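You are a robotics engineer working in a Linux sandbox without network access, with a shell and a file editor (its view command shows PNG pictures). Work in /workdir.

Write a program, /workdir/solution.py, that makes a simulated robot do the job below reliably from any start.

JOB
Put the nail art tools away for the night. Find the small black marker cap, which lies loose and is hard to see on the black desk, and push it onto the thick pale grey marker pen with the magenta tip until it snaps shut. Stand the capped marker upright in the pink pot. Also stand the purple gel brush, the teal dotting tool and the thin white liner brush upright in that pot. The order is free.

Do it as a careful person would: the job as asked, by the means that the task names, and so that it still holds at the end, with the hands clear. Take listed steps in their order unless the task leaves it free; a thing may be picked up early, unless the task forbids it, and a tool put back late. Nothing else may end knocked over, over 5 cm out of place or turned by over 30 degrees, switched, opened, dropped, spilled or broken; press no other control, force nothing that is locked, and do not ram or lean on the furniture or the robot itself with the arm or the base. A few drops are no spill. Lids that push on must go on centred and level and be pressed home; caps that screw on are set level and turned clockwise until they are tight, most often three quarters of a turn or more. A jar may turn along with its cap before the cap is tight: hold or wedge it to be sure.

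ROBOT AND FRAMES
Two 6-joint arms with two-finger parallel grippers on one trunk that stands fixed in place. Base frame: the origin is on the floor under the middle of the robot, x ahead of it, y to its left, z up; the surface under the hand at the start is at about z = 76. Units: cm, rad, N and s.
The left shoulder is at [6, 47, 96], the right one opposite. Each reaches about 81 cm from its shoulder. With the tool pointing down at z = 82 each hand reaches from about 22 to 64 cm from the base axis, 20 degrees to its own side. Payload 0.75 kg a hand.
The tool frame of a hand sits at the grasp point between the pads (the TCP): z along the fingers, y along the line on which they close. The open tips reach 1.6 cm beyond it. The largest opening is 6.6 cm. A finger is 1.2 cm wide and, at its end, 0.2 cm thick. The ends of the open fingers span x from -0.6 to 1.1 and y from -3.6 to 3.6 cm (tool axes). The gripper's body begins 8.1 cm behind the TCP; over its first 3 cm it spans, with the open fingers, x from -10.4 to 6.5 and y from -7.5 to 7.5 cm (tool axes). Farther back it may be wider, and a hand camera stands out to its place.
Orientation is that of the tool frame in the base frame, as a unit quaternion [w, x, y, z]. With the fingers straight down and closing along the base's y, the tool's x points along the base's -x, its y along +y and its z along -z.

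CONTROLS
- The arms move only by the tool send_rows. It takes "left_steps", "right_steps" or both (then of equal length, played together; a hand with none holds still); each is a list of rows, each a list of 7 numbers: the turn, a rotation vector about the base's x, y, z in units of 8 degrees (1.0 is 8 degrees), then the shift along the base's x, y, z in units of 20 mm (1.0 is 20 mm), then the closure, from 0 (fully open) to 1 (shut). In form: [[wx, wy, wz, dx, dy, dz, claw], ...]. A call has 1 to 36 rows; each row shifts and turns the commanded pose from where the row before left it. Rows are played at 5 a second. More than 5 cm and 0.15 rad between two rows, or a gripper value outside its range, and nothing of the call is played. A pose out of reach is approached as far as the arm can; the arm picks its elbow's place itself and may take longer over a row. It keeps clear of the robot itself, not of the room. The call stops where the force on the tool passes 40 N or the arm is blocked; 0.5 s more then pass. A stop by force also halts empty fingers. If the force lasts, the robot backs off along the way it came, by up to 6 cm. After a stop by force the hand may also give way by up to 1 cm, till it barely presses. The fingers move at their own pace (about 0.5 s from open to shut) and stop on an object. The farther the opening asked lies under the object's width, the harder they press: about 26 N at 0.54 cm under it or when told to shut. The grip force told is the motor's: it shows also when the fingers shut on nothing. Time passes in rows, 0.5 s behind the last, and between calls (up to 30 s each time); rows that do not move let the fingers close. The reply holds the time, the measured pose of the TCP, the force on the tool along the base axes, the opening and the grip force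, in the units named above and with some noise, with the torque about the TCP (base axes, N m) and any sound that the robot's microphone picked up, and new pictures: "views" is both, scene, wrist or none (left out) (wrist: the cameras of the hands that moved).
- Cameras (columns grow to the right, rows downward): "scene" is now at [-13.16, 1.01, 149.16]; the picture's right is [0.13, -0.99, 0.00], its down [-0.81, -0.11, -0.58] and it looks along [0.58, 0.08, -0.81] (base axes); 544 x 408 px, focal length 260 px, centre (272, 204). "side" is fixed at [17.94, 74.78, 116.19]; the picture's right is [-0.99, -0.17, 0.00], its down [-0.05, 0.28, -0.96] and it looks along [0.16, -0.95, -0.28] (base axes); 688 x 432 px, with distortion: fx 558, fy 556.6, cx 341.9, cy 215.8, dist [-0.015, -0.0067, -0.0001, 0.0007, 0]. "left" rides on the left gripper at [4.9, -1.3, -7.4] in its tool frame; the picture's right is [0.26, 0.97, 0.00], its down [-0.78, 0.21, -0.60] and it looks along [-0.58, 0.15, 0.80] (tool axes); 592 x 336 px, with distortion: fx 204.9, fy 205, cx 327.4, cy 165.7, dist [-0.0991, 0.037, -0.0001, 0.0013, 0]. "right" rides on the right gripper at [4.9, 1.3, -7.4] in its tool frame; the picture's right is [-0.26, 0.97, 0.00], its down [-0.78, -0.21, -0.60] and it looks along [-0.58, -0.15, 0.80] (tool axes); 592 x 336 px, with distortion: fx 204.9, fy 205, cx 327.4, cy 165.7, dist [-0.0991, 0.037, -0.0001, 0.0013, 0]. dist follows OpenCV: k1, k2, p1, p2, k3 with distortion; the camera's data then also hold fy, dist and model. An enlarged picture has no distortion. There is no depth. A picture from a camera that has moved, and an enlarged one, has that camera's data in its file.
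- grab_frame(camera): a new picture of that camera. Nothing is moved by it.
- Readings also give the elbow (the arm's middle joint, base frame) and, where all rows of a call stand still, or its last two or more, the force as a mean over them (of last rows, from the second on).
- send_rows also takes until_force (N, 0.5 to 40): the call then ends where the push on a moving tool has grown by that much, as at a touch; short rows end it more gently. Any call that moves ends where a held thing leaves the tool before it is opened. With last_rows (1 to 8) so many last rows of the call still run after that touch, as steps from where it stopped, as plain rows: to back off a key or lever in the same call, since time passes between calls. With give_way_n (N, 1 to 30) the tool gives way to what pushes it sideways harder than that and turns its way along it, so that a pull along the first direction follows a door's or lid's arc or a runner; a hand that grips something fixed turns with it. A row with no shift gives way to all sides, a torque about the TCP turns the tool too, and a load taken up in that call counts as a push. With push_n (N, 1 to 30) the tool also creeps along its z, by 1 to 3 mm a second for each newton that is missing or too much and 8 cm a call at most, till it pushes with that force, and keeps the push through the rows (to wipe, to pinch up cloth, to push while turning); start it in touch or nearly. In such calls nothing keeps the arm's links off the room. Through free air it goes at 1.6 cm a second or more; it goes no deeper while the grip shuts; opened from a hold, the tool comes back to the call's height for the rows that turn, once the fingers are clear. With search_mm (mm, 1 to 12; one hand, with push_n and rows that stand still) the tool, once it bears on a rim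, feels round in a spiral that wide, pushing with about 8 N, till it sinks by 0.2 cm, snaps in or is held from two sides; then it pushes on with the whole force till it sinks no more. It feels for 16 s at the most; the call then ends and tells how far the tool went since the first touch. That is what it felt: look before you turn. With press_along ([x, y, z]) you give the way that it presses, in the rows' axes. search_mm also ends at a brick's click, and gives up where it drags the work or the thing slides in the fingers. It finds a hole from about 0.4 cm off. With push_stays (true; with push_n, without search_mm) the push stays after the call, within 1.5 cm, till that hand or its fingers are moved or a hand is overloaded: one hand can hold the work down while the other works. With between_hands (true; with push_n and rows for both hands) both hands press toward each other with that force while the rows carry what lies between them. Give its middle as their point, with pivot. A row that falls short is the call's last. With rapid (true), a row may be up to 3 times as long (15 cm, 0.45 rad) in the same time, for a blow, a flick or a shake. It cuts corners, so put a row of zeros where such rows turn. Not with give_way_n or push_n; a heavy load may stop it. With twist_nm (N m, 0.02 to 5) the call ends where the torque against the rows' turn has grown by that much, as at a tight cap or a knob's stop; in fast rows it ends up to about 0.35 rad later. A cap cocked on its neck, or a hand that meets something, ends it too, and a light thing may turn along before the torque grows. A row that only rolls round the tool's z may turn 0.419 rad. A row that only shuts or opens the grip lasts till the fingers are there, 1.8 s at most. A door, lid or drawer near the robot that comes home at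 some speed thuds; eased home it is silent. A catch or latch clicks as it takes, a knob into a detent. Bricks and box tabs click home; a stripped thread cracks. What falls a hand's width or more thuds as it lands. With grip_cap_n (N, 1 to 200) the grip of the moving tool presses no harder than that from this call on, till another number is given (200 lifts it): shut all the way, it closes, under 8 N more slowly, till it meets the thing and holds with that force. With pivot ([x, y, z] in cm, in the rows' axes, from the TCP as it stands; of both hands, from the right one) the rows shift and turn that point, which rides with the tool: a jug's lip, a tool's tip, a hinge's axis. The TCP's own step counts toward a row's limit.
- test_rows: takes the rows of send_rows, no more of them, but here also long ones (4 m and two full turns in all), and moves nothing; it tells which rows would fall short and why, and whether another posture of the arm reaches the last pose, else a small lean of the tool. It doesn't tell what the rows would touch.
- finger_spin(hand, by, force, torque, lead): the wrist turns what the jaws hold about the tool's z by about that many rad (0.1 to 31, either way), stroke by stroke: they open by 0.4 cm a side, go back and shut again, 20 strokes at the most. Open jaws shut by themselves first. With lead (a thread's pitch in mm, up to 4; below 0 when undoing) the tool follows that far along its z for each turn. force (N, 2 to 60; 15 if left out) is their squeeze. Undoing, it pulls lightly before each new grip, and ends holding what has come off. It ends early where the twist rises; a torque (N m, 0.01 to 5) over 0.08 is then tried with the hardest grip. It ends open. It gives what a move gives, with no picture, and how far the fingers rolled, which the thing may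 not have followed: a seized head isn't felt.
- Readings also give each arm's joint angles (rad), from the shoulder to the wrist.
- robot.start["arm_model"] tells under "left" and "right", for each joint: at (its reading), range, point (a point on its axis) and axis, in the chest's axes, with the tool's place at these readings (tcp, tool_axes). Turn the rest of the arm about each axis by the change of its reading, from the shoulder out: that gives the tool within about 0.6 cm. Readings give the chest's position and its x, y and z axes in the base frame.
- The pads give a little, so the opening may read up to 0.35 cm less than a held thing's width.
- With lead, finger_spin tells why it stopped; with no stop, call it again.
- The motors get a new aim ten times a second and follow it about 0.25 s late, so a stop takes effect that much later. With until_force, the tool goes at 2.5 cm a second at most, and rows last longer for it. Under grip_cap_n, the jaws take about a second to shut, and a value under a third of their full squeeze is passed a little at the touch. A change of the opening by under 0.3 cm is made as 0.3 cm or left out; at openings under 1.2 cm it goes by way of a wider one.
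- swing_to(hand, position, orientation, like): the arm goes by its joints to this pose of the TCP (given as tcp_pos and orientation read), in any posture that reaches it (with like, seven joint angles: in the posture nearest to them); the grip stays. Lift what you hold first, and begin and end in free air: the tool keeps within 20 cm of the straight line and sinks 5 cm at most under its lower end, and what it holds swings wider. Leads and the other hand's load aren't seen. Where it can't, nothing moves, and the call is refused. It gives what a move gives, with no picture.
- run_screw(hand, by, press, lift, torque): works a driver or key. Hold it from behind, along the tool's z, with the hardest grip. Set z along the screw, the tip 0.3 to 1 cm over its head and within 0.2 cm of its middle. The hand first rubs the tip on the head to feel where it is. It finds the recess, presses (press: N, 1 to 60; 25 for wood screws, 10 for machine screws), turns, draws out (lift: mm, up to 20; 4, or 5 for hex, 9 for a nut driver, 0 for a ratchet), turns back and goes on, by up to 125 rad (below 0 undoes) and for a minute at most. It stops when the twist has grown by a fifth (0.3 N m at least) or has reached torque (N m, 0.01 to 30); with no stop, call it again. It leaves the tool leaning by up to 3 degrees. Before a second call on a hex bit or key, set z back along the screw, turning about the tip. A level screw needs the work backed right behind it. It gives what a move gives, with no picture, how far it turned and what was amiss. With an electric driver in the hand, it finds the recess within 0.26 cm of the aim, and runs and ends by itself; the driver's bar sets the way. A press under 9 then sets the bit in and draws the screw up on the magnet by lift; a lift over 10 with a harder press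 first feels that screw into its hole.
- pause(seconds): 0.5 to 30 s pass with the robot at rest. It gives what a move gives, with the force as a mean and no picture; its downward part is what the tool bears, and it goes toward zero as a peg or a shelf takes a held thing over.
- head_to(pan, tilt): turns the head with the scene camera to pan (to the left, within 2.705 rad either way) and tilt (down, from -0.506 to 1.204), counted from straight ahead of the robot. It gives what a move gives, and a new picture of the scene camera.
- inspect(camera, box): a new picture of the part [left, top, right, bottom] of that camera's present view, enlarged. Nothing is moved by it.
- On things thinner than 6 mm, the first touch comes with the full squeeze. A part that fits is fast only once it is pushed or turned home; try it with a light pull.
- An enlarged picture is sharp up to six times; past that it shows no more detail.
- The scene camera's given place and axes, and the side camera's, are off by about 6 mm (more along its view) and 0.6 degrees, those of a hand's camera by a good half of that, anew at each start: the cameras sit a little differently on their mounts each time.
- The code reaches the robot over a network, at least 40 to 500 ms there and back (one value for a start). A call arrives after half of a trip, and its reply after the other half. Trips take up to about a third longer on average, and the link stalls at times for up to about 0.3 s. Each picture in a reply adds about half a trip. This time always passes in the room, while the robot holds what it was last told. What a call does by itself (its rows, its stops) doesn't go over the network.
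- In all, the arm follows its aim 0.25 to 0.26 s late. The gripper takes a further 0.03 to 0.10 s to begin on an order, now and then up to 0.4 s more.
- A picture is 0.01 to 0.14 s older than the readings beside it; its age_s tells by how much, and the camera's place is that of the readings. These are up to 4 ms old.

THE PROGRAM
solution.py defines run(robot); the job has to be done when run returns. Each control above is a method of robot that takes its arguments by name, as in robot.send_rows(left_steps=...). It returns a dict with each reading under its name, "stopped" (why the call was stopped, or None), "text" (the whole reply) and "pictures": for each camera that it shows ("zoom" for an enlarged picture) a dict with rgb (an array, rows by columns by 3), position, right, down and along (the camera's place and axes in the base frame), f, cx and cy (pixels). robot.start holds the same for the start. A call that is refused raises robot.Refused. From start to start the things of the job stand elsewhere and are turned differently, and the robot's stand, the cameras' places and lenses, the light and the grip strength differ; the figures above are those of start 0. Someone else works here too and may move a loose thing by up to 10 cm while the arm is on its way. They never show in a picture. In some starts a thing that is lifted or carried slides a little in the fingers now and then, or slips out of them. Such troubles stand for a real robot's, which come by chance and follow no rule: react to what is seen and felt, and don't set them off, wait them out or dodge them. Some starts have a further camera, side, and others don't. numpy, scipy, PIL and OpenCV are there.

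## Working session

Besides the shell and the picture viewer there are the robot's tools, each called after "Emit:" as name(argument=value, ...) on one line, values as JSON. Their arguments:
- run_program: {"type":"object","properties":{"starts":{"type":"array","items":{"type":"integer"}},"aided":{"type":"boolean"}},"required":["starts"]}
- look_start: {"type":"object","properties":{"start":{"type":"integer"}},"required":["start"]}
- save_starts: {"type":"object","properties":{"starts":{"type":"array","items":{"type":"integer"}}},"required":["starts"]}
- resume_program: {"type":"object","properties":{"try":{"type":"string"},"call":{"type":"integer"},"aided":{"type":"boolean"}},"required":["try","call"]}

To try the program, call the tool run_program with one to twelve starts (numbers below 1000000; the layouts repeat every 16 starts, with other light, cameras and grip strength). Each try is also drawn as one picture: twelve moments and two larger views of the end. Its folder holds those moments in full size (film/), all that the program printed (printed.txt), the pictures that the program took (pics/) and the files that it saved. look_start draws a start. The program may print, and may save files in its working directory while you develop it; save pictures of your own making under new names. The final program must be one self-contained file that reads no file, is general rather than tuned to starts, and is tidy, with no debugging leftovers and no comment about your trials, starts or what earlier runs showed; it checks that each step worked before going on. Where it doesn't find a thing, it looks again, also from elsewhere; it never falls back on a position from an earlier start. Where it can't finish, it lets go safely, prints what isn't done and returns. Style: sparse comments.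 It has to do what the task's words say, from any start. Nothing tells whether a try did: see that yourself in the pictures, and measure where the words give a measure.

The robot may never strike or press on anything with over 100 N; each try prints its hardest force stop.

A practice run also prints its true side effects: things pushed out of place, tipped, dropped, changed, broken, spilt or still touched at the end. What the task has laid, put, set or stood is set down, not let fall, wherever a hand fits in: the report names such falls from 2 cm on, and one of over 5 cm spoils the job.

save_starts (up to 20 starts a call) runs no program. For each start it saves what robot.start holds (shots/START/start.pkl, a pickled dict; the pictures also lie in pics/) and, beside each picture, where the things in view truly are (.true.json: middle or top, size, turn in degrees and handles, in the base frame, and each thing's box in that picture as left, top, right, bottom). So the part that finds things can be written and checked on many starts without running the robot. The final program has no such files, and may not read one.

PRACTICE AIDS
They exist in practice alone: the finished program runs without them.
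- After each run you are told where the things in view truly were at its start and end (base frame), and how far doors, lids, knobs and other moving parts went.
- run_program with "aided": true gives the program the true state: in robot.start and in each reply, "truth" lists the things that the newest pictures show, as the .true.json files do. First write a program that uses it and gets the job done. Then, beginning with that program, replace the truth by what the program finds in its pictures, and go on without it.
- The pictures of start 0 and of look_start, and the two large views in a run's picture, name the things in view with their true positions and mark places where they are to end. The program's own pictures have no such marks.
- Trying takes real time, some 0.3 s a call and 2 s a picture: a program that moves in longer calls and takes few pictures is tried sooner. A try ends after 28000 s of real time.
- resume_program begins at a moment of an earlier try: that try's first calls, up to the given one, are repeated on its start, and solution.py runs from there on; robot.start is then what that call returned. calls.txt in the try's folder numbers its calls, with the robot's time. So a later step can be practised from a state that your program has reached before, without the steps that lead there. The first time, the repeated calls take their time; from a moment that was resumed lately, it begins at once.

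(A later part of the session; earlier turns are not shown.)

```bash
cd /workdir; ls; ls dev; ls runs | tail -20; cat build.sh; wc -l dev/p[0-9]_*.py
```

```text
__pycache__
build.sh
dev
mont.py
pics
runs
shots
solution.py
start0
v
base0.py
calls.py
capdata.py
capset.py
debug.py
ed.py
exp.py
exp2.py
exp3.py
exp4.py
expbase.py
fitm.py
g.py
holdset.py
log.sh
mock.py
mock0.py
p1_core.py
p2_vision.py
p3_arm.py
p4_cal.py
p5_rig.py
p6_find.py
p7_job.py
pnp.py
probe.py
replay.py
state.py
t_cal.py
t_cap.py
t_detect.py
t_gap.py
t_pot.py
020_start28
020_start29
020_start30
020_start31
020_start7
020_start9
021_start17
021_start23
021_start25
021_start26
021_start28
021_start29
021_start30
021_start31
022_start30
022_start31
022_start32
022_start39
022_start40
022_start43
#!/bin/bash
cd /workdir; cat dev/p[0-9]_*.py > solution.py
for x in "$@"; do cat dev/$x.py >> solution.py; done
python3 -m py_compile solution.py && wc -l solution.py
   81 dev/p1_core.py
  540 dev/p2_vision.py
  221 dev/p3_arm.py
   48 dev/p4_cal.py
  196 dev/p5_rig.py
  193 dev/p6_find.py
  442 dev/p7_job.py
 1721 total
```

```bash
cd /workdir; cat dev/p7_job.py
```

```text
# ---------------------------------------------------------------- taking and putting down

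def pinch(thing, along, rotation, gap=0.0):
    """The tool's pose with the fingertips around a place on a thing and a gap above the desk."""
    position = thing.at(along) - rotation @ (FINGERTIP - 0.25 * Z)
    return position + Z * (gap - tip_height((position, rotation), 2 * thing.radius)), rotation


def tip_height(pose, opening):
    return (pose[0] + hand_shape(round(opening, 1))[:2] @ pose[1].T)[..., 2].min() - DESK


def side_grasp(thing, along, lean, tilt):
    """Across a lying thing, the fingers leaning towards its base and tilted about its axis."""
    down = turn(thing.axis * tilt) @ (-Z * np.cos(lean) - thing.axis * np.sin(lean))
    return pinch(thing, along, frame(down, thing.axis))


def top_grasp(thing, azimuth, lean):
    """Over a standing thing, the fingers leaning along an azimuth."""
    down = heading(azimuth) * np.sin(lean) - Z * np.cos(lean)
    return pinch(thing, 0.45, frame(down, -heading(azimuth)), 0.1)


def ranked(options):
    return sorted((option for option in options if np.isfinite(option[0])), key=lambda option: option[0])


def best(options, trouble):
    """What follows the cost in the cheapest option."""
    options = ranked(options)
    if not options:
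        raise Trouble(trouble)
    return options[0][1:]


def pose_cost(arm, poses, opening, beads, least=0.25):
    cost = max(arm.strain(arm.joints(pose)) for pose in poses)
    return cost + crowding(min(hand_gap(pose, opening, beads) for pose in poses), least) if np.isfinite(cost) else cost


AZIMUTHS = np.arange(36) * np.pi / 18
MAKESHIFT = 30
HOVER = 8.5


class Handler(Scout):
    """Takes things from the desk and puts them back."""

    def grasps(self, arm, thing):
        """Ways for a hand to take a thing, as (cost, function that gives the pose), the best first.

        Those that cost MAKESHIFT or more are only good for moving it to a better place.
        """
        if thing.axis[2] > 0.7:
            ways = [(2 * (lean - 0.2) ** 2, top_grasp, azimuth, lean) for azimuth in AZIMUTHS[::2] for lean in (0.1, 0.25, 0.4, 0.55)]
        else:
            along, lean = {'marker': (8.2, 0.44), 'cap': (0.5, 0.8)}.get(thing.name, (9.2, 0.38))
            ways = [(25 * tilt ** 2 + 4 * less, side_grasp, along, lean - less, tilt)
                    for less, tilt in grid((0, 0.08, 0.16), span(-0.3, 0.3, 0.05))]
            ways += [(MAKESHIFT + 2 * tilt ** 2 + lean ** 2, side_grasp, along, lean, tilt) for along, lean, tilt
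                     in grid((6, 3, 9) if thing.is_rod else [0.5], (0, -0.45, 0.45), span(-0.5, 0.5, 0.25))]
        beads, opening = self.obstacles(skip=[thing]), 2 * thing.radius + 1.4
        ways = [(cost, functools.partial(way, thing, *numbers)) for cost, way, *numbers in ways]
        return ranked((cost + pose_cost(arm, [raised(way(), d) for d in (0, 2.5, 5, 8)], opening, beads, 0), way) for cost, way in ways)

    def take(self, arm, thing, grasp):
        """Pick a thing up from the desk, looking at it twice on the way down."""
        planned, ends = thing.at(thing.body / 2), np.array([0, thing.length])
        self.grip(arm, FULL_OPENING)
        self.travel(arm, raised(grasp(), 8))
        if not self.locate(thing, [self.look(arm, thing.at(ends), 2.5)], planned, 3) or norm(thing.at(thing.body / 2) - planned) > 2:
            thing.state = 'lost'
            raise Trouble(f'the {thing.name} is not where it was')
        self.grip(arm, 2 * thing.radius + 1.4)
        self.slide(arm, raised(grasp(), 1.6 if thing.is_rod else 2.6), 0.25)
        if not measure(thing, [self.look(arm, thing.at(ends), 1.0)], 0.2):
            thing.state = 'lost'
            raise Trouble(f'the {thing.name} is not under the hand')
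        self.slide(arm, grasp(), 0.15, pace=0.6)
        self.grip(arm, 0)
        if arm.opening < 2 * thing.radius - 0.45:
            thing.state = 'lost'
            raise Trouble(f'the fingers missed the {thing.name}')
        base, axis = hold_of(arm.pose(), thing.pose)
        arm.load, arm.hold, thing.state = thing, (base * [1, 0, 1], unit(axis * [1, 0, 1])), 'held'
        self.slide(arm, raised(arm.pose(), 4))

    def onlookers(self, arm, points):
        """Pictures of what a hand is doing, from the other hand and the head."""
        return [self.look(camera, points, 3.5) for camera in (self.other(arm), self.head)]

    def check_hold(self, arm, onlookers=None):
        """Measure how a rod sits in the fingers; tell how far an end of it has shifted."""
        rod, (position, rotation), ends = arm.load, arm.pose(), np.array([0, arm.load.length])
        before = rod.at(ends)
        onlookers = onlookers or self.onlookers(arm, before)
        views = [self.look(arm, before, 2.5)] + onlookers
        base, axis = arm.hold
        along, across = (FINGERTIP - base) @ axis, np.cross(Y, axis)

        def family(x):
            turned = unit(axis + across * x[..., 3:4] + Y * x[..., 4:5])
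            middle = base + axis * (along + x[..., :1]) + across * x[..., 1:2] + Y * x[..., 2:3]
            return position + (middle - turned * along) @ rotation.T, turned @ rotation.T

        spread = np.array([0.5, 0.2, 0.1, 0.1, 0.03])
        trials = grid(span(-2.4, 2.4, 0.4), (-0.4, 0, 0.4), [0], span(-0.6, 0.6, 0.04), [0])
        slid = search(rod, views, family, trials, spread / 2, keep=1)[0][1]
        refine = functools.partial(fit, rod, views, family, spread=spread, reaches=(0.5, 0.25, 0.12, 0.07), drifting=onlookers)
        rival = refine(slid)[1]
        x, share = refine(np.zeros(5))
        if rival > share + 0.05:
            x, share = refine(slid)
        if share > 0.4:
            rod.pose = family(x)
            arm.note_hold()
        return norm(rod.at(ends) - before).max()

    def let_go(self, arm, state):
        thing, arm.load = arm.load, None
        thing.state = state
        self.grip(arm, 2 * thing.radius + 1.0)
        self.slide(arm, backed(arm.pose(), 6), pace=0.8)

    def put_down(self, arm):
        """Set a hand's load down on a free part of the desk that both hands reach."""
        thing, beads, options = arm.load, self.obstacles(arm), []
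        if thing.is_rod:
            self.check_hold(arm)
        for place in grid(span(32, 46, 3.5), span(-12, 12, 4)):
            rests = [(abs(swing) + (not thing.is_rod), thing.lying(np.r_[place, np.pi + swing]), -Z) for swing in (0, -0.5, 0.5)]
            rests += [(0, thing.standing(place), heading(azimuth)) for azimuth in AZIMUTHS[::3] if not thing.is_rod]
            for cost, rest, pointing in rests:
                pose = tool_pose(arm.hold, rest, pointing)
                pose = raised(pose, max(0.05 - tip_height(pose, arm.opening), 0))
                cost += 0.01 * norm(place - [39, 0]) ** 2 + 5 * crowding(bead_gap(thing.beads(rest), beads) - 0.5)
                options.append((cost + pose_cost(arm, [pose, raised(pose, 4), backed(pose, 6)], 2.4, beads), pose))
        pose, = best(options, f'there is no room to put the {thing.name} down')
        self.travel(arm, raised(pose, 4))
        self.slide(arm, pose, 0.25, pace=0.8)
        self.let_go(arm, 'loose')

    def withdraw(self, arm):
        """Move a hand straight away from what it was working at."""
        pose = arm.pose()
        if arm.load:
            over_pot = norm((arm.load.base - self.pot.base)[:2]) < self.pot.radius + 1
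            rise = max(DESK + (self.pot.length + 1.5 if over_pot else 3) - arm.load.base[2], 2.5 * (arm.load is self.cap))
            away = raised(pose, rise)
        else:
            away = backed(pose, np.clip(5 - self.room(arm, arm.q, self.obstacles(arm)), 0, 5))
        if norm(away[0] - pose[0]) > 1 and away[0][2] > pose[0][2] and np.isfinite(arm.strain(arm.joints(away))):
            self.slide(arm, away)

    def clear_hands(self):
        """Empty both hands and park them."""
        for arm in sorted(self.arms, key=lambda arm: (arm.load is not None, arm.load is not self.cap)):
            self.withdraw(arm)
            if arm.load:
                self.put_down(arm)
            self.park(arm)
            if arm.claw:
                self.grip(arm, FULL_OPENING)

    def bring_nearer(self, thing):
        """Move a thing to where there is more room to work on it."""
        options = [(cost, arm, grasp) for arm in self.arms for cost, grasp in self.grasps(arm, thing)[:1]]
        if not options:
            thing.state = 'lost'
        arm, grasp = best(options, f'the {thing.name} cannot be reached')
        self.take(arm, thing, grasp)
        raise Trouble(f'the {thing.name} has to be moved first')


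# ---------------------------------------------------------------- the job

class Job(Handler):
    """Caps the marker and stands the tools in the pot."""

    TRIES = 9
    NECK_TOP, PECKS, HARDEST_PUSH = 1.2, 25, 35

    def stands(self, arm, hold):
        """Places where a hand can stand the marker on the desk, as (cost, foot, pointing), the best first."""
        beads, options = self.obstacles(skip=[self.marker]), []
        for foot in grid(span(30, 46, 4), span(-16, 16, 4), [DESK]):
            cost = crowding(bead_gap(self.marker.beads((foot, Z)), beads) - 1.5) + 0.03 * abs(foot[0] - 40)
            for pointing in heading(AZIMUTHS) if np.isfinite(cost) else ():
                pose = tool_pose(hold, (foot, Z), pointing)
                options.append((cost + pose_cost(arm, [pose, raised(pose, 4)], 1.2, beads), foot, pointing))
        return ranked(options)

    def presses(self, arm, hold, seat, beads):
        """Ways for a hand to have the cap home on the marker, as (cost, pointing), the best first."""
        poses = [(tool_pose(hold, seat, pointing), pointing) for pointing in heading(AZIMUTHS)]
        return ranked((pose_cost(arm, [shifted(pose, seat[1] * d) for d in (0, 5)], 2.4, beads), pointing) for pose, pointing in poses)

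    def plan_capping(self):
        """Plans of which hand takes the marker, how, where it stands it, and how the other hand takes the cap."""
        plans, things = [], self.obstacles(skip=[self.marker, self.cap])
        for holder in self.arms:
            presser = self.other(holder)
            picks = [pick for pick in self.grasps(presser, self.cap)[:6] if pick[0] < MAKESHIFT]
            for grasp_cost, grasp in self.grasps(holder, self.marker)[:1] if picks else ():
                hold = hold_of(grasp(), self.marker.pose)
                grasp_cost += min([5] + [slot[0] / 2 for slot in self.slots(holder, self.marker, hold)[:1]])
                for stand_cost, foot, pointing in self.stands(holder, hold)[:40] if grasp_cost < MAKESHIFT else ():
                    beads = np.r_[things, holder.beads(tool_pose(hold, (foot, Z), pointing), 1.2), self.marker.beads((foot, Z))[:12]]
                    for pick_cost, pick in picks:
                        press = self.presses(presser, hold_of(pick(), self.cap.pose), (foot + Z * self.marker.body, Z), beads)
                        cost = pose_cost(presser, [raised(pick(), d) for d in (0, 4, 8)], 4, beads, 1) + press[0][0] if press else np.inf
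                        plans.append((grasp_cost + stand_cost + pick_cost + cost, holder, grasp, foot, pointing, pick))
        return ranked(plans)

    def stand_marker(self, arm, foot, pointing):
        self.travel(arm, tool_pose(arm.hold, (foot + Z * 3, Z), pointing))
        self.check_hold(arm)
        for _ in range(3):
            pose = tool_pose(arm.hold, (foot - Z * 0.05, Z), pointing)
            if not np.isfinite(pose_cost(arm, [pose], arm.opening, self.obstacles(arm), 0)):
                break
            self.slide(arm, raised(pose, 0.8), 0.3)
            self.slide(arm, pose, 0.2, pace=0.4)
            if self.check_hold(arm) < 0.4:
                return
        raise Trouble('the marker does not stand straight')

    def sight_seat(self, arm):
        """Where the cap has to go, as the camera of the hand that holds it sees the marker standing on the desk."""
        marker = self.marker

        def family(x):
            return marker.base + x, marker.axis

        view = self.look(arm, marker.at(np.array([7, 13])), 1.2)
        lift = Z * np.clip(DESK - marker.base[2], -0.1, 0.4)
        shift, share = fit(marker, [view], family, lift, [0.2, 0.2, 0.05])
        return marker.at(marker.body) + (shift if share > 0.4 else lift)

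    def sight_mouth(self, arm, seat):
        """Where the cap has to go, from the gap between its mouth and the neck as both hands see it."""
        points = self.marker.at(np.array([9.5, 12.5]))
        views = [self.look(camera, points, 1.2) for camera in (self.other(arm), arm)]
        offset = mouth_offset(self.cap, self.marker, arm.pose()[1], views)
        return seat if offset is None else self.cap.base - offset

    def start_cap(self, arm, pointing):
        """Try the cap lightly on the neck until it goes over; return its seat.

        It lands a little short, because the arm gives way outwards as it presses.
        """
        def above(height, aside=0.0):
            return tool_pose(arm.hold, (seat + aside + axis * height, axis), pointing)

        def over():
            return (self.cap.base - seat) @ axis < self.NECK_TOP - 0.25

        seat, axis = self.marker.at(self.marker.body), self.marker.axis
        short = unit((arm.shoulder - seat) * [1, 1, 0]) * 0.22
        self.slide(arm, above(2.6), 0.2)
        seat = self.sight_seat(arm)
        for count in range(self.PECKS):
            scatter = self.rng.normal(size=3) * [1, 1, 0] * min(0.006 * count, 0.1)
            self.slide(arm, above(self.NECK_TOP + 0.7, short + scatter), pace=0.4)
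            self.slide(arm, above(self.NECK_TOP + 0.3, short + scatter), 0.1, pace=0.4)
            seat = self.sight_mouth(arm, seat)
            way = above(self.NECK_TOP - 0.05, short + scatter), above(self.NECK_TOP - 0.6, scatter)
            self.drive(arm, [arm.joints(pose) for pose in way], free=False, pace=0.2)
            if over():
                seat = self.sight_mouth(arm, seat)
                if over():
                    return seat
        raise Trouble('the cap does not go over the neck')

    def press(self, arm, home):
        """Push the cap down, harder and harder and keeping it straight, until it snaps; tell whether it did."""
        axis = self.marker.axis
        for _ in range(20):
            height = (arm.pose()[0] - home[0]) @ axis
            if 'snap' in self.heard or arm.force @ axis > self.HARDEST_PUSH or height < -0.6:
                break
            straighten = arm.joints(shifted(home, axis * height)) - arm.q
            if self.command(arm, [arm.aim + arm.push(-3 * axis) + 0.7 * straighten], pace=0.3, rest=2):
                break
        self.drive(arm, [arm.q])
        return 'snap' in self.heard

    def neck_shows(self):
        """Whether either hand's camera sees the magenta neck of the marker."""
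        points = self.marker.at(self.marker.body + span(-0.6, 1.8, 0.1))
        views = [self.look(arm, points, 1.2) for arm in self.arms]
        return any(((view.value('magenta', points) > 0.5) & view.shows(points)).sum() > 2 for view in views)

    def cap_marker(self):
        """Stand the marker on the desk with one hand and press the cap on with the other. It stays in the first."""
        marker, cap = self.marker, self.cap
        plans = self.plan_capping()
        if not plans:
            self.bring_nearer(max(marker, cap, key=lambda thing: norm(thing.at(thing.body / 2) - [39, 0, DESK])))
        _, holder, grasp, foot, pointing, pick = plans[0]
        presser = self.other(holder)
        self.park(presser)
        self.take(holder, marker, grasp)
        self.stand_marker(holder, foot, pointing)
        self.take(presser, cap, pick)
        seat = marker.at(marker.body), marker.axis
        pointing, = best(self.presses(presser, presser.hold, seat, self.obstacles(presser, [marker])), 'the cap cannot be brought to the marker')
        self.travel(presser, shifted(tool_pose(presser.hold, seat, pointing), marker.axis * 5))
        self.heard = ''
        home = tool_pose(presser.hold, (self.start_cap(presser, pointing), marker.axis), pointing)
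        snapped = self.press(presser, home)
        if not snapped:
            self.grip(presser, 2.4)
            self.slide(presser, shifted(home, marker.axis * 1.3), 0.15)
            self.grip(presser, 0)
            snapped = self.press(presser, shifted(home, marker.axis * 0.5))
        if not snapped and self.neck_shows():
            raise Trouble('the cap did not snap on')
        bare = marker.tip, marker.length
        marker.tip, marker.length = 'black', marker.body + cap.length
        self.let_go(presser, 'on')
        if self.neck_shows():
            cap.state, (marker.tip, marker.length) = 'lost', bare
            raise Trouble('the cap is not on the marker')
        self.park(presser)
        return holder

    def slots(self, arm, rod, hold):
        """Ways for a hand to stand a rod in the pot, leaning towards the rim, as (cost, pose), the best first."""
        pot, options = self.pot, []
        potted = [other for other in self.rods if other.state == 'potted']
        beads = self.obstacles(skip=[rod, self.cap] + potted)
        company = np.concatenate([other.beads() for other in potted] + [[[0, 0, 0, 1.0]]])
        for outward in heading(AZIMUTHS[::2]):
            butt = pot.at(POT_FLOOR) + outward * 0.75
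            axis = unit(pot.at(pot.length) + outward * (POT_MOUTH - rod.radius - 0.3) - butt)
            own = rod.beads((butt, axis))
            cost = 0.6 * (3 - len(potted)) * (1 - outward[0]) + 2 * np.exp(-bead_gap(own[:8], company) / 0.4) + 3 * np.exp(-bead_gap(own[10:], company))
            for pointing in heading(AZIMUTHS):
                for rise in (0.2, 0.8, 1.4):
                    pose = tool_pose(hold, (butt + Z * rise, axis), pointing)
                    poses = [pose, raised(pose, 4), raised(pose, HOVER), backed(pose, 6)]
                    effort = pose_cost(arm, poses, 2 * rod.radius + 1.0, beads, 0.55)
                    if np.isfinite(effort):
                        gap = min(hand_gap(pose, 2 * rod.radius + 1.0, company) for pose in poses)
                        options.append((cost + effort + 3 * rise + 4 * np.exp(-gap / 0.6), pose))
                    if np.isfinite(effort) or not np.isfinite(arm.strain(arm.joints(pose))):
                        break
        return ranked(options)

    def fetch(self, rod):
        """Take a rod with the hand that can best stand it in the pot."""
        options = []
        for arm in self.arms:
            for cost, grasp in self.grasps(arm, rod)[:1]:
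                options += [(cost + slot[0], arm, grasp) for slot in self.slots(arm, rod, hold_of(grasp(), rod.pose))[:1]]
        if not options:
            self.bring_nearer(rod)
        arm, grasp = best(options, f'the {rod.name} cannot be reached')
        self.park(self.other(arm))
        self.take(arm, rod, grasp)
        return arm

    def lower_into_pot(self, arm):
        """Bring a rod over the pot and down into it; tell whether both were where they should be."""
        pot, rod = self.pot, arm.load
        pose, = best(self.slots(arm, rod, arm.hold), f'the {arm.name} hand cannot bring the {rod.name} to the pot')
        (butt, axis), pointing, before = arm.carried(pose), pose[1][:, 2], pot.base
        self.park(self.other(arm))
        self.travel(arm, raised(pose, HOVER))
        self.watch_pot(self.other(arm))
        views = self.onlookers(arm, [pot.base, rod.at(rod.length)])
        if max(self.check_hold(arm, views), self.follow_pot(views)) > 0.9:
            return False
        pose = tool_pose(arm.hold, (butt + pot.base - before, axis), pointing)
        self.slide(arm, raised(pose, HOVER), 0.25)
        self.slide(arm, raised(pose, 1.0), 0.25)
        self.slide(arm, pose, 0.25, pace=0.5)
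        return self.follow_pot([self.view_of_pot(camera) for camera in (self.other(arm), self.head)]) < 1.5

    def stand_in_pot(self, arm):
        rod = arm.load
        for _ in range(5):
            self.withdraw(arm)
            if self.lower_into_pot(arm):
                break
        else:
            raise Trouble(f'the {rod.name} could not be lined up with the pot')
        self.let_go(arm, 'potted')
        self.park(arm)
        self.grip(arm, FULL_OPENING)
        views = [self.view_of_pot(camera) for camera in (*self.arms, self.head)]
        self.follow_pot(views)
        for other in self.rods:
            if other.state == 'potted' and other is not rod:
                self.locate_in_pot(other, views)
        if not self.locate_in_pot(rod, views) and not self.look_in_pot(rod):
            if self.locate(rod, [self.survey()]):
                raise Trouble(f'the {rod.name} did not stay in the pot')
            print(f'The {rod.name} was let go inside the pot, but is hidden there.')

    def put_away(self, rod):
        bare = rod.tip == 'magenta'
        for thing in [self.cap] * bare + [rod]:
            self.clear_hands()
            self.take_stock()
            self.find(thing)
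        if rod.state != 'potted':
            self.stand_in_pot(self.cap_marker() if bare else self.fetch(rod))

    def work(self):
        tries = dict.fromkeys(self.rods, 0)
        for _ in range(self.TRIES * len(self.rods)):
            waiting = [rod for rod in self.rods if rod.state != 'potted' and tries[rod] < self.TRIES]
            if not waiting:
                break
            rod = min(waiting, key=lambda rod: tries[rod] // 3)
            tries[rod] += 1
            try:
                if not self.calibrated:
                    self.calibrate()
                self.put_away(rod)
            except (Trouble, self.robot.Refused) as trouble:
                print(f'Setback: {trouble}.')

    def finish(self):
        """Let go of everything, move the hands clear and say what is left to do."""
        for _ in range(3):
            with contextlib.suppress(Trouble, self.robot.Refused):
                self.clear_hands()
        left = ['cap the marker'] * (self.cap.state != 'on')
        left += [f'stand the {rod.name} in the pot' for rod in self.rods if rod.state != 'potted']
        print('Not done: ' + ', '.join(left) + '.' if left else 'The marker is capped and all four tools stand in the pot.')


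def run(robot):
    job = Job(robot)
    try:
        job.work()
    finally:
        job.finish()
```

```bash
cd /workdir; cat dev/p1_core.py dev/p5_rig.py dev/p6_find.py
```

```text
"""Cap the marker and stand it, with the three thin nail art tools, in the pink pot.

Lengths are in cm, angles in rad, poses are (position, rotation matrix) in the base frame.
"""
import contextlib
import functools
import itertools

import cv2
import numpy as np
from scipy import ndimage
from scipy.optimize import least_squares
from scipy.spatial.transform import Rotation

DESK = 76.0
STAND_EDGE, STAND_TOP = 18.3, 84.5
DESK_AREA = ((20.0, 64.0), (-42.0, 42.0))
X, Y, Z = np.eye(3)
SIDES = ('left', 'right')


class Trouble(Exception):
    """A step did not work out."""


# ---------------------------------------------------------------- geometry

def norm(v):
    return np.linalg.norm(v, axis=-1)


def unit(v):
    v = np.asarray(v, float)
    return v / np.maximum(norm(v), 1e-9)[..., None]


def dot(a, b):
    return (a * b).sum(-1)


def turn(vector):
    return Rotation.from_rotvec(vector).as_matrix()


def turn_between(a, b):
    return Rotation.from_matrix(b @ a.T).as_rotvec()


def about_z(a):
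    c, s = np.cos(a), np.sin(a)
    return np.array([[c, -s, 0], [s, c, 0], [0, 0, 1.0]])


def about_y(a):
    c, s = np.cos(a), np.sin(a)
    return np.array([[c, 0, s], [0, 1.0, 0], [-s, 0, c]])


def heading(a):
    return np.stack([np.cos(a), np.sin(a), np.zeros_like(a, float)], -1)


def bearing(v):
    return np.arctan2(v[..., 1], v[..., 0])


def frame(z, x):
    """Rotation with the given z axis and its x axis as near to x as can be."""
    z = unit(z)
    y = unit(np.cross(z, x))
    return np.stack([np.cross(y, z), y, z], 1)


def grid(*axes):
    return np.stack(np.meshgrid(*axes, indexing='ij'), -1).reshape(-1, len(axes))


def span(low, high, step):
    return np.linspace(low, high, max(2, int(round((high - low) / step)) + 1))


# ---------------------------------------------------------------- moving and looking

def row_poses(arm, aims, pace):
    """Tool poses along a line through joint space, as far apart as rows at this pace allow."""
    fine = np.concatenate([np.linspace(a, b, int(abs(b - a).max() / 0.008) + 2)[1:] for a, b in zip(aims, aims[1:])])
    kept, before = [arm.forward(aims[0])], None
    last = aims[0]
    for q in fine:
        pose = arm.forward(q)
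        cosine = (np.trace(pose[1] @ kept[-1][1].T) - 1) / 2
        if before and (norm(pose[0] - kept[-1][0]) > pace or cosine < np.cos(0.13) or abs(q - last).max() > 0.2):
            kept.append(before)
            last = q
        before = pose
    return kept + [before]


class Rig:
    """The robot and what is known of the things on the desk."""

    STILL = np.array([1.5, 1.5, 2, 4, 4, 8]) * 1e-3

    def __init__(self, robot):
        self.robot = robot
        self.arms = [Arm(side, robot.start) for side in SIDES]
        self.head, self.heard = None, ''
        self.things = make_things()
        self.marker, self.cap, self.pot = (self.things[name] for name in ('marker', 'cap', 'pot'))
        self.rods = [thing for thing in self.things.values() if thing.is_rod]

    def other(self, arm):
        return self.arms[arm is self.arms[0]]

    def call(self, control, **arguments):
        reply = getattr(self.robot, control)(**arguments)
        self.heard += ''.join(line for line in reply['text'].splitlines() if line.startswith('heard'))
        for arm in self.arms if control != 'inspect' else ():
            arm.read(reply)
        return reply

    def command(self, arm, aims, pace=3.0, rest=1):
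        """Move an arm's commanded pose through joint angles; tell whether it was stopped on the way."""
        poses = row_poses(arm, [arm.aim, *aims], pace)
        rows = [np.r_[turn_between(a[1], b[1]) / np.radians(8), (b[0] - a[0]) / 2, arm.claw].tolist()
                for a, b in zip(poses, poses[1:])] + [[0.0] * 6 + [arm.claw]] * rest
        for first in range(0, len(rows), 36):
            reply = self.call('send_rows', **{arm.name + '_steps': rows[first:first + 36]})
            stopped = reply['stopped'] or 'out of reach' in reply['text']
            if stopped:
                break
        stopped = stopped or abs(aims[-1] - arm.q).max() > 0.25
        arm.aim = aims[-1]
        if stopped:
            arm.aim, arm.lag, arm.aim_known = arm.q, Lag(), False
        self.check_loads()
        return stopped

    def check_loads(self):
        for arm in self.arms:
            if arm.load:
                thing = arm.load
                thing.pose = arm.carried()
                if arm.opening < 0.25:
                    arm.load, thing.state = None, 'lost'
                    raise Trouble(f'the {thing.name} slipped out')

    def drive(self, arm, path, free=True, **options):
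        """Send an arm along joint readings, each with the lead that sag and friction take up."""
        start, last, way, aims = arm.q, arm.q, np.zeros(6), []
        for q in path:
            moves = abs(q - last) > self.STILL
            way, last = np.where(moves, np.sign(q - last), way), np.where(moves, q, last)
            aims += [point + arm.lag.lead(way) for point in ([q] if aims else [start, q])]
        if self.command(arm, aims, **options):
            raise Trouble(f'the {arm.name} hand was stopped')
        if free:
            arm.lag.learn(arm.aim - arm.q, arm.q - start, way)

    def settle(self, arm, pose, tolerance):
        """Correct an arm until its tool is within a tolerance of a pose, or as near as its joints allow."""
        target = arm.joints(pose)
        for tries_left in range(7, -1, -1):
            position, rotation = arm.pose()
            miss = max(norm(position - pose[0]), 5 * norm(turn_between(rotation, pose[1])))
            resting = tries_left < 6 and arm.force[2] > 10 and position[2] > pose[0][2] and miss < tolerance + 0.3
            if miss < tolerance or miss > 4 or resting or not tries_left or (abs(target - arm.q) < self.STILL).all():
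                break
            self.drive(arm, [target])
        if miss > tolerance + 0.4:
            raise Trouble(f'the {arm.name} hand is held up')

    def line(self, arm, pose):
        """Joint readings along the straight way to a pose."""
        position, rotation = arm.pose()
        swing = turn_between(rotation, pose[1])
        count = int(norm(pose[0] - position) / 1.5 + norm(swing) / 0.1) + 1
        path = [arm.joints((position + (pose[0] - position) * t, turn(swing * t) @ rotation))
                for t in np.arange(1, count + 1) / count]
        if abs(np.diff([arm.q] + path, axis=0)).max() > 0.6:
            raise Trouble(f'the {arm.name} hand cannot go straight there')
        return path

    def slide(self, arm, pose, tolerance=None, pace=1.2):
        self.drive(arm, self.line(arm, pose), pace=pace)
        if tolerance:
            self.settle(arm, pose, tolerance)

    def obstacles(self, arm=None, skip=()):
        """Spheres over the things that lie or stand about, and over the other arm and its load."""
        beads = [thing.beads() for thing in self.things.values() if thing.state in ('loose', 'potted') and thing not in skip]
        if arm:
            other = self.other(arm)
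            beads += [other.beads()] + ([other.load.beads()] if other.load and other.load not in skip else [])
        return np.concatenate(beads + [[[0, 0, 0, 1.0]]])

    def room(self, arm, q, beads):
        """Least clearance of a hand, its forearm and its load at these joint readings."""
        pose = arm.pose(q)
        forearm = np.c_[np.linspace(*arm.chain(q)[:2], 4)[2:], [4.5, 4.5]]
        gaps = [hand_gap(pose, arm.opening, beads), bead_gap(forearm, beads), arm.parts(pose)[:2, :, 2].min() - DESK]
        if arm.load:
            load = arm.load.beads(arm.carried(pose))
            gaps += [bead_gap(load, beads), headroom(load[:, :3])]
        return min(gaps)

    def route(self, arm, target):
        """Joint readings that lead to a target with room to spare, higher up where the direct way has none."""
        beads = self.obstacles(arm)
        first, last = self.room(arm, arm.q, beads), self.room(arm, target, beads)
        (start, _), (end, _) = poses = arm.pose(), arm.pose(target)
        ways = [[]]
        for rise, inward in itertools.product((5, 10, 16, 22), (0, 7)):
            lifted = [shifted(pose, Z * max(min(start[2], end[2]) + rise - pose[0][2], 1)
                              + unit((arm.shoulder - pose[0]) * [1, 1, 0]) * inward) for pose in poses]
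            corners = [q for q in map(arm.joints, lifted) if np.isfinite(arm.strain(q))]
            ways += [corners, corners[:1] + [arm.home] + corners[1:]]
        best = -np.inf, None
        for way in sorted(ways, key=lambda way: any(q is arm.home for q in way)):
            corners = [arm.q] + way + [target]
            spare = np.inf
            for q in np.concatenate([np.linspace(a, b, int(abs(b - a).max() / 0.09) + 3)[1:] for a, b in zip(corners, corners[1:])]):
                position = arm.pose(q)[0]
                needed = min(3, first - 0.3 + 0.2 * abs(q - arm.q).max() / 0.09, last - 0.3 + 0.25 * norm(position - end))
                spare = min(spare, self.room(arm, q, beads) - needed)
                if spare < best[0]:
                    break
            best = max(best, (spare, corners[1:]), key=lambda item: item[0])
            if spare > 0:
                break
        if best[0] < -1.5:
            raise Trouble(f'the {arm.name} hand has no free way')
        return best[1]

    def travel(self, arm, pose, tolerance=0.5):
        self.drive(arm, self.route(arm, arm.joints(pose)))
        self.settle(arm, pose, tolerance)

    def park(self, arm):
        if abs(arm.q - arm.home).max() > 0.15:
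            self.drive(arm, self.route(arm, arm.home))
        if not arm.aim_known:
            position, rotation = arm.forward(arm.home)
            orientation = np.roll(Rotation.from_matrix(rotation).as_quat(), 1)
            self.call('swing_to', hand=arm.name, position=position.tolist(), orientation=orientation.tolist(), like=arm.angles)
            arm.aim, arm.lag, arm.aim_known = arm.home, Lag(), True

    def park_both(self):
        for arm in self.arms:
            self.park(arm)

    def grip(self, arm, opening):
        arm.claw = float(np.clip(1 - opening / FULL_OPENING, 0, 1))
        for _ in range(3):
            if not self.command(arm, [arm.q + arm.lag.lead(0)], rest=4):
                break

    def look(self, camera, points, margin):
        """An enlarged picture of the points and a margin around them."""
        eye, axes = camera.placed(camera.q)
        local = (np.atleast_2d(points) - eye) @ axes
        depth, lens = np.maximum(local[:, 2:], 2), camera.lens
        rays = local[:, :2] / depth
        square, (k1, k2) = np.minimum(dot(rays, rays), 3)[:, None], lens.get('dist', (0, 0))[:2]
        pixels = [lens['cx'], lens['cy']] + lens['f'] * rays * (1 + k1 * square + k2 * square ** 2)
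        full, pad = np.array(lens['rgb'].shape[1::-1]), margin * lens['f'] / depth
        low, high = np.clip((pixels - pad).min(0), 0, full), np.clip((pixels + pad).max(0), 0, full)
        size = full * max(((high - low) / full).max(), 1 / 6)
        corner = np.clip((low + high - size) / 2, 0, full - size)
        return self.picture(camera, np.r_[corner, corner + size])

    def picture(self, camera, box):
        picture = self.call('inspect', camera=camera.name, box=[int(v) for v in box])['pictures']['zoom']
        blocks = np.concatenate([arm.parts()[:10] if arm is camera else [*arm.parts(), arm.forearm()] for arm in self.arms])
        return View(picture, camera, blocks, self.pot if self.pot.state == 'loose' else None)


class Scout(Rig):
    """Calibrates the cameras and keeps track of the things."""

    LEAST_SCORE = 0.66
    MIDDLE = np.array([42, 0, DESK])

    def __init__(self, robot):
        super().__init__(robot)
        self.calibrated, self.overviews, self.rng = False, [], np.random.default_rng(1)

    def survey(self):
        return self.look(self.head, grid((24, 60), (-36, 36), [DESK]), 0)

    def vacant(self, thing, pose):
        """Whether no other thing is known to be at that place."""
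        if thing is self.pot:
            return True
        points = pose[0] + np.outer([0.45, 0.7, 0.95], pose[1]) * thing.body
        on_desk = not thing.is_rod or pose[1][2] < 0.5
        if on_desk and self.pot.state == 'loose' and norm((points[0] - self.pot.base)[:2]) < self.pot.radius:
            return False
        beads = self.obstacles(skip=[thing, self.pot, self.cap])
        return max(bead_gap(np.r_[point, 0][None], beads) for point in points) > 0.5 * thing.radius

    def mistaken(self, thing, views, score, pose):
        """Whether another rod of the same colour fits that place better."""
        rivals = [rod for rod in self.rods if rod.colour == thing.colour and rod is not thing]
        middle = pose[0] + pose[1] * thing.body / 2
        return any(other > score and norm(base + axis * 5 - middle) < 2
                   for rod in rivals for other, (base, axis) in spot(rod, views, middle[:2], 1.5, 2))

    def locate(self, thing, views, centre=MIDDLE, reach=50):
        """Find and measure a thing on the desk in these views; tell whether it was there."""
        if thing is self.cap:
            return self.locate_cap(views, centre, reach)
        for score, pose in spot(thing, views, centre[:2], reach)[:2]:
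            if score > self.LEAST_SCORE and self.vacant(thing, pose) and not self.mistaken(thing, views, score, pose):
                before, thing.pose, thing.state = thing.base, pose, 'loose'
                measure(thing, views)
                for rod in self.rods:
                    if thing is self.pot and rod.state == 'potted':
                        rod.base = rod.base + thing.base - before
                return True
        return False

    def locate_cap(self, views, centre, reach):
        """Tell the cap from shadows and dark grain by its sharp outline all round."""
        cap, fits = self.cap, []
        for score, pose in spot(cap, views, centre[:2], reach, 2):
            if score > 0.35 and self.vacant(cap, pose):
                share, pose = fit_on_desk(cap, views, pose, drifting=views if len(views) > 1 else ())
                expected = cap.state == 'loose' and norm(pose[0] - cap.base) < 1
                fits.append((share + 0.3 * score + 0.25 * expected, pose))
        merit, pose = max(fits, key=lambda item: item[0], default=(0, None))
        if merit > 0.9:
            cap.pose, cap.state = pose, 'loose'
        return merit > 0.9

    def locate_in_pot(self, rod, views):
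        least = 0.4 if rod.state == 'potted' else 0.56
        for score, pose in spot_in_pot(rod, self.pot, views):
            if score > least and self.vacant(rod, pose):
                rod.pose, rod.state = pose, 'potted'
                return True
        return False

    def follow_pot(self, views):
        """Measure the pot again, in wider pictures if it has left its place; tell how far it has moved."""
        pot, before = self.pot, self.pot.base
        if not self.locate(pot, views, before, 2) and missing(pot, views):
            if not self.locate(pot, [self.look(view.camera, before, 17) for view in views], before, 14):
                raise Trouble('the pot is not where it was')
        return norm(pot.base - before)

    def viewpoints(self, arm, target, count, distance, tilts=(0, 1.0), azimuths=(-np.pi, np.pi)):
        """Joint readings, unlike each other, from which a hand's camera has a clear view of a point."""
        beads, options = self.obstacles(arm), []
        screen = self.pot.beads() if self.pot.state == 'loose' and target[2] < DESK + 3 and distance < 20 else None
        for tilt, azimuth, roll, far in self.rng.uniform(*zip(tilts, azimuths, (-np.pi, np.pi), (0.83, 1.18)), (900, 4)):
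            sight = heading(azimuth) * np.sin(tilt) - Z * np.cos(tilt)
            rotation, eye = frame(sight, heading(roll)) @ about_y(0.3), target - sight * distance * far
            q = arm.joints((eye - rotation @ arm.mount[0], rotation))
            if arm.strain(q) < 0.5 and self.room(arm, q, beads) > 4:
                if screen is None or bead_gap(np.c_[np.linspace(eye, target, 12)[:-2], np.zeros(10)], screen) > 1.2:
                    options.append(q)
        options = np.reshape(options, (-1, 6))
        chosen = [options[norm(options - arm.q).argmin()]] if len(options) else []
        for _ in range(min(count, len(options)) - 1):
            apart = norm((options[:, None] - chosen) * [3, 2, 2, 1.5, 2, 0.5]).min(1)
            chosen.append(options[apart.argmax()])
        return sorted(chosen, key=lambda q: -q[5])

    def views_of(self, target, distance, margin):
        """Pictures of a point from two sides, taken by the nearer hand."""
        arm = self.arms[int(target[1] < 0)]
        self.park(self.other(arm))
        views = []
        for q in self.viewpoints(arm, target, 2, distance):
            self.drive(arm, self.route(arm, q), rest=3)
            views.append(self.look(arm, target, margin))
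        return views

    def calibrate(self):
        """Work out the errors of both arms and all cameras from the rods as they lie."""
        self.park_both()
        self.head = Head(self.call('head_to', pan=0.0, tilt=0.93)['pictures']['scene'])
        view = self.survey()
        for thing in [self.pot] + self.rods:
            self.locate(thing, [view])
        rods = [rod for rod in self.rods if rod.state == 'loose']
        if len(rods) < 2:
            raise Trouble('the tools were not found')
        views, sightings = [view], [Edges(view, rod, rod.pose, 0.1) for rod in rods]
        middle = np.mean([rod.at(rod.body / 2) for rod in rods], 0)
        for arm in self.arms:
            size = np.tile(arm.lens['rgb'].shape[1::-1], 2)
            for k, q in enumerate(self.viewpoints(arm, middle - Y * arm.mirror * 3, 7, 25.5)):
                self.drive(arm, self.route(arm, q), rest=3)
                views.append(self.picture(arm, size * [0.185, 0, 0.895, 0.71]))
                sightings += filter(None, (sight_rod(views[-1], rod, 4.5 if k < 2 else 2) for rod in rods))
                if k < 3:
                    adjust(sightings, 20)
                    adjust(sightings, 4)
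            self.park(arm)
            arm.doubt = 0.15
        adjust(sightings, 3)
        adjust([Edges(view, rod, rod.pose, 0.15) for view in views for rod in rods])
        self.calibrated, self.overviews = True, views[1:]

    def take_stock(self):
        """See from the head where the pot and the loose tools are now."""
        view = self.survey()
        for rod in self.rods:
            if rod.state == 'loose' and missing(rod, [view]):
                rod.state = 'lost'
        if not self.locate(self.pot, [view]):
            self.pot.state = 'lost'
            self.find(self.pot)
        for rod in self.rods:
            if rod.state == 'lost':
                self.locate(rod, [view])

    def sweep(self, thing):
        """Views from the hands of one part of the desk after another, from where a thing was last seen."""
        last = self.MIDDLE if thing.base is None else thing.base
        for target in sorted(grid((29, 42, 55), (-25, -8, 8, 25), [DESK]), key=lambda target: norm(target - last)):
            views = self.views_of(target, 25, 13)
            if views:
                yield views, target, 13

    def find(self, thing):
        """Look for a lost thing, from the head and then from the hands."""
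        if thing.state != 'lost':
            return
        if thing is self.cap:
            return self.find_cap()
        near_pot = thing.is_rod and thing.base is not None and norm((thing.base - self.pot.base)[:2]) < self.pot.radius + 4
        if near_pot and self.look_in_pot(thing):
            return
        for views, centre, reach in self.sweep(thing):
            if self.locate(thing, views, centre, reach):
                return
        raise Trouble(f'the {thing.name} is not to be seen')

    def find_cap(self):
        """Go and look closely at the dark spots on the desk, the likeliest first."""
        cap, tried = self.cap, []
        tiles = [self.look(self.head, (x, y, DESK), 0) for x in (33, 50) for y in (-14, 14)]
        first, self.overviews = (self.overviews + tiles, self.MIDDLE, 50), []
        for views, centre, reach in itertools.chain([first], self.sweep(cap)):
            spots = [pose[0] + pose[1] for score, pose in spot(cap, views, centre[:2], reach, 8) if score > 0.35 and self.vacant(cap, pose)]
            for place in spots[:6 if reach > 20 else 2]:
                if all(norm(place - other) > 1.5 for other in tried):
                    tried.append(place)
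                    close = self.views_of(place, 16, 3)
                    if close and self.locate(cap, close, place, 2.5):
                        return
        raise Trouble('the cap is not to be seen')

    def view_of_pot(self, camera):
        return self.look(camera, self.pot.at(np.array([0, 15])), 8)

    def watch_pot(self, arm):
        """Hold a hand's camera high beside the pot, from where what is over the pot shows against the dark desk."""
        for q in self.viewpoints(arm, self.pot.at(14), 1, 30, (0.6, 0.8), sorted(arm.mirror * np.array([1.2, 1.7]))):
            self.drive(arm, self.route(arm, q), rest=3)

    def look_in_pot(self, rod):
        views = self.views_of(self.pot.at(8), 24, 10)
        self.park_both()
        return self.locate_in_pot(rod, views + [self.view_of_pot(self.head)])
```

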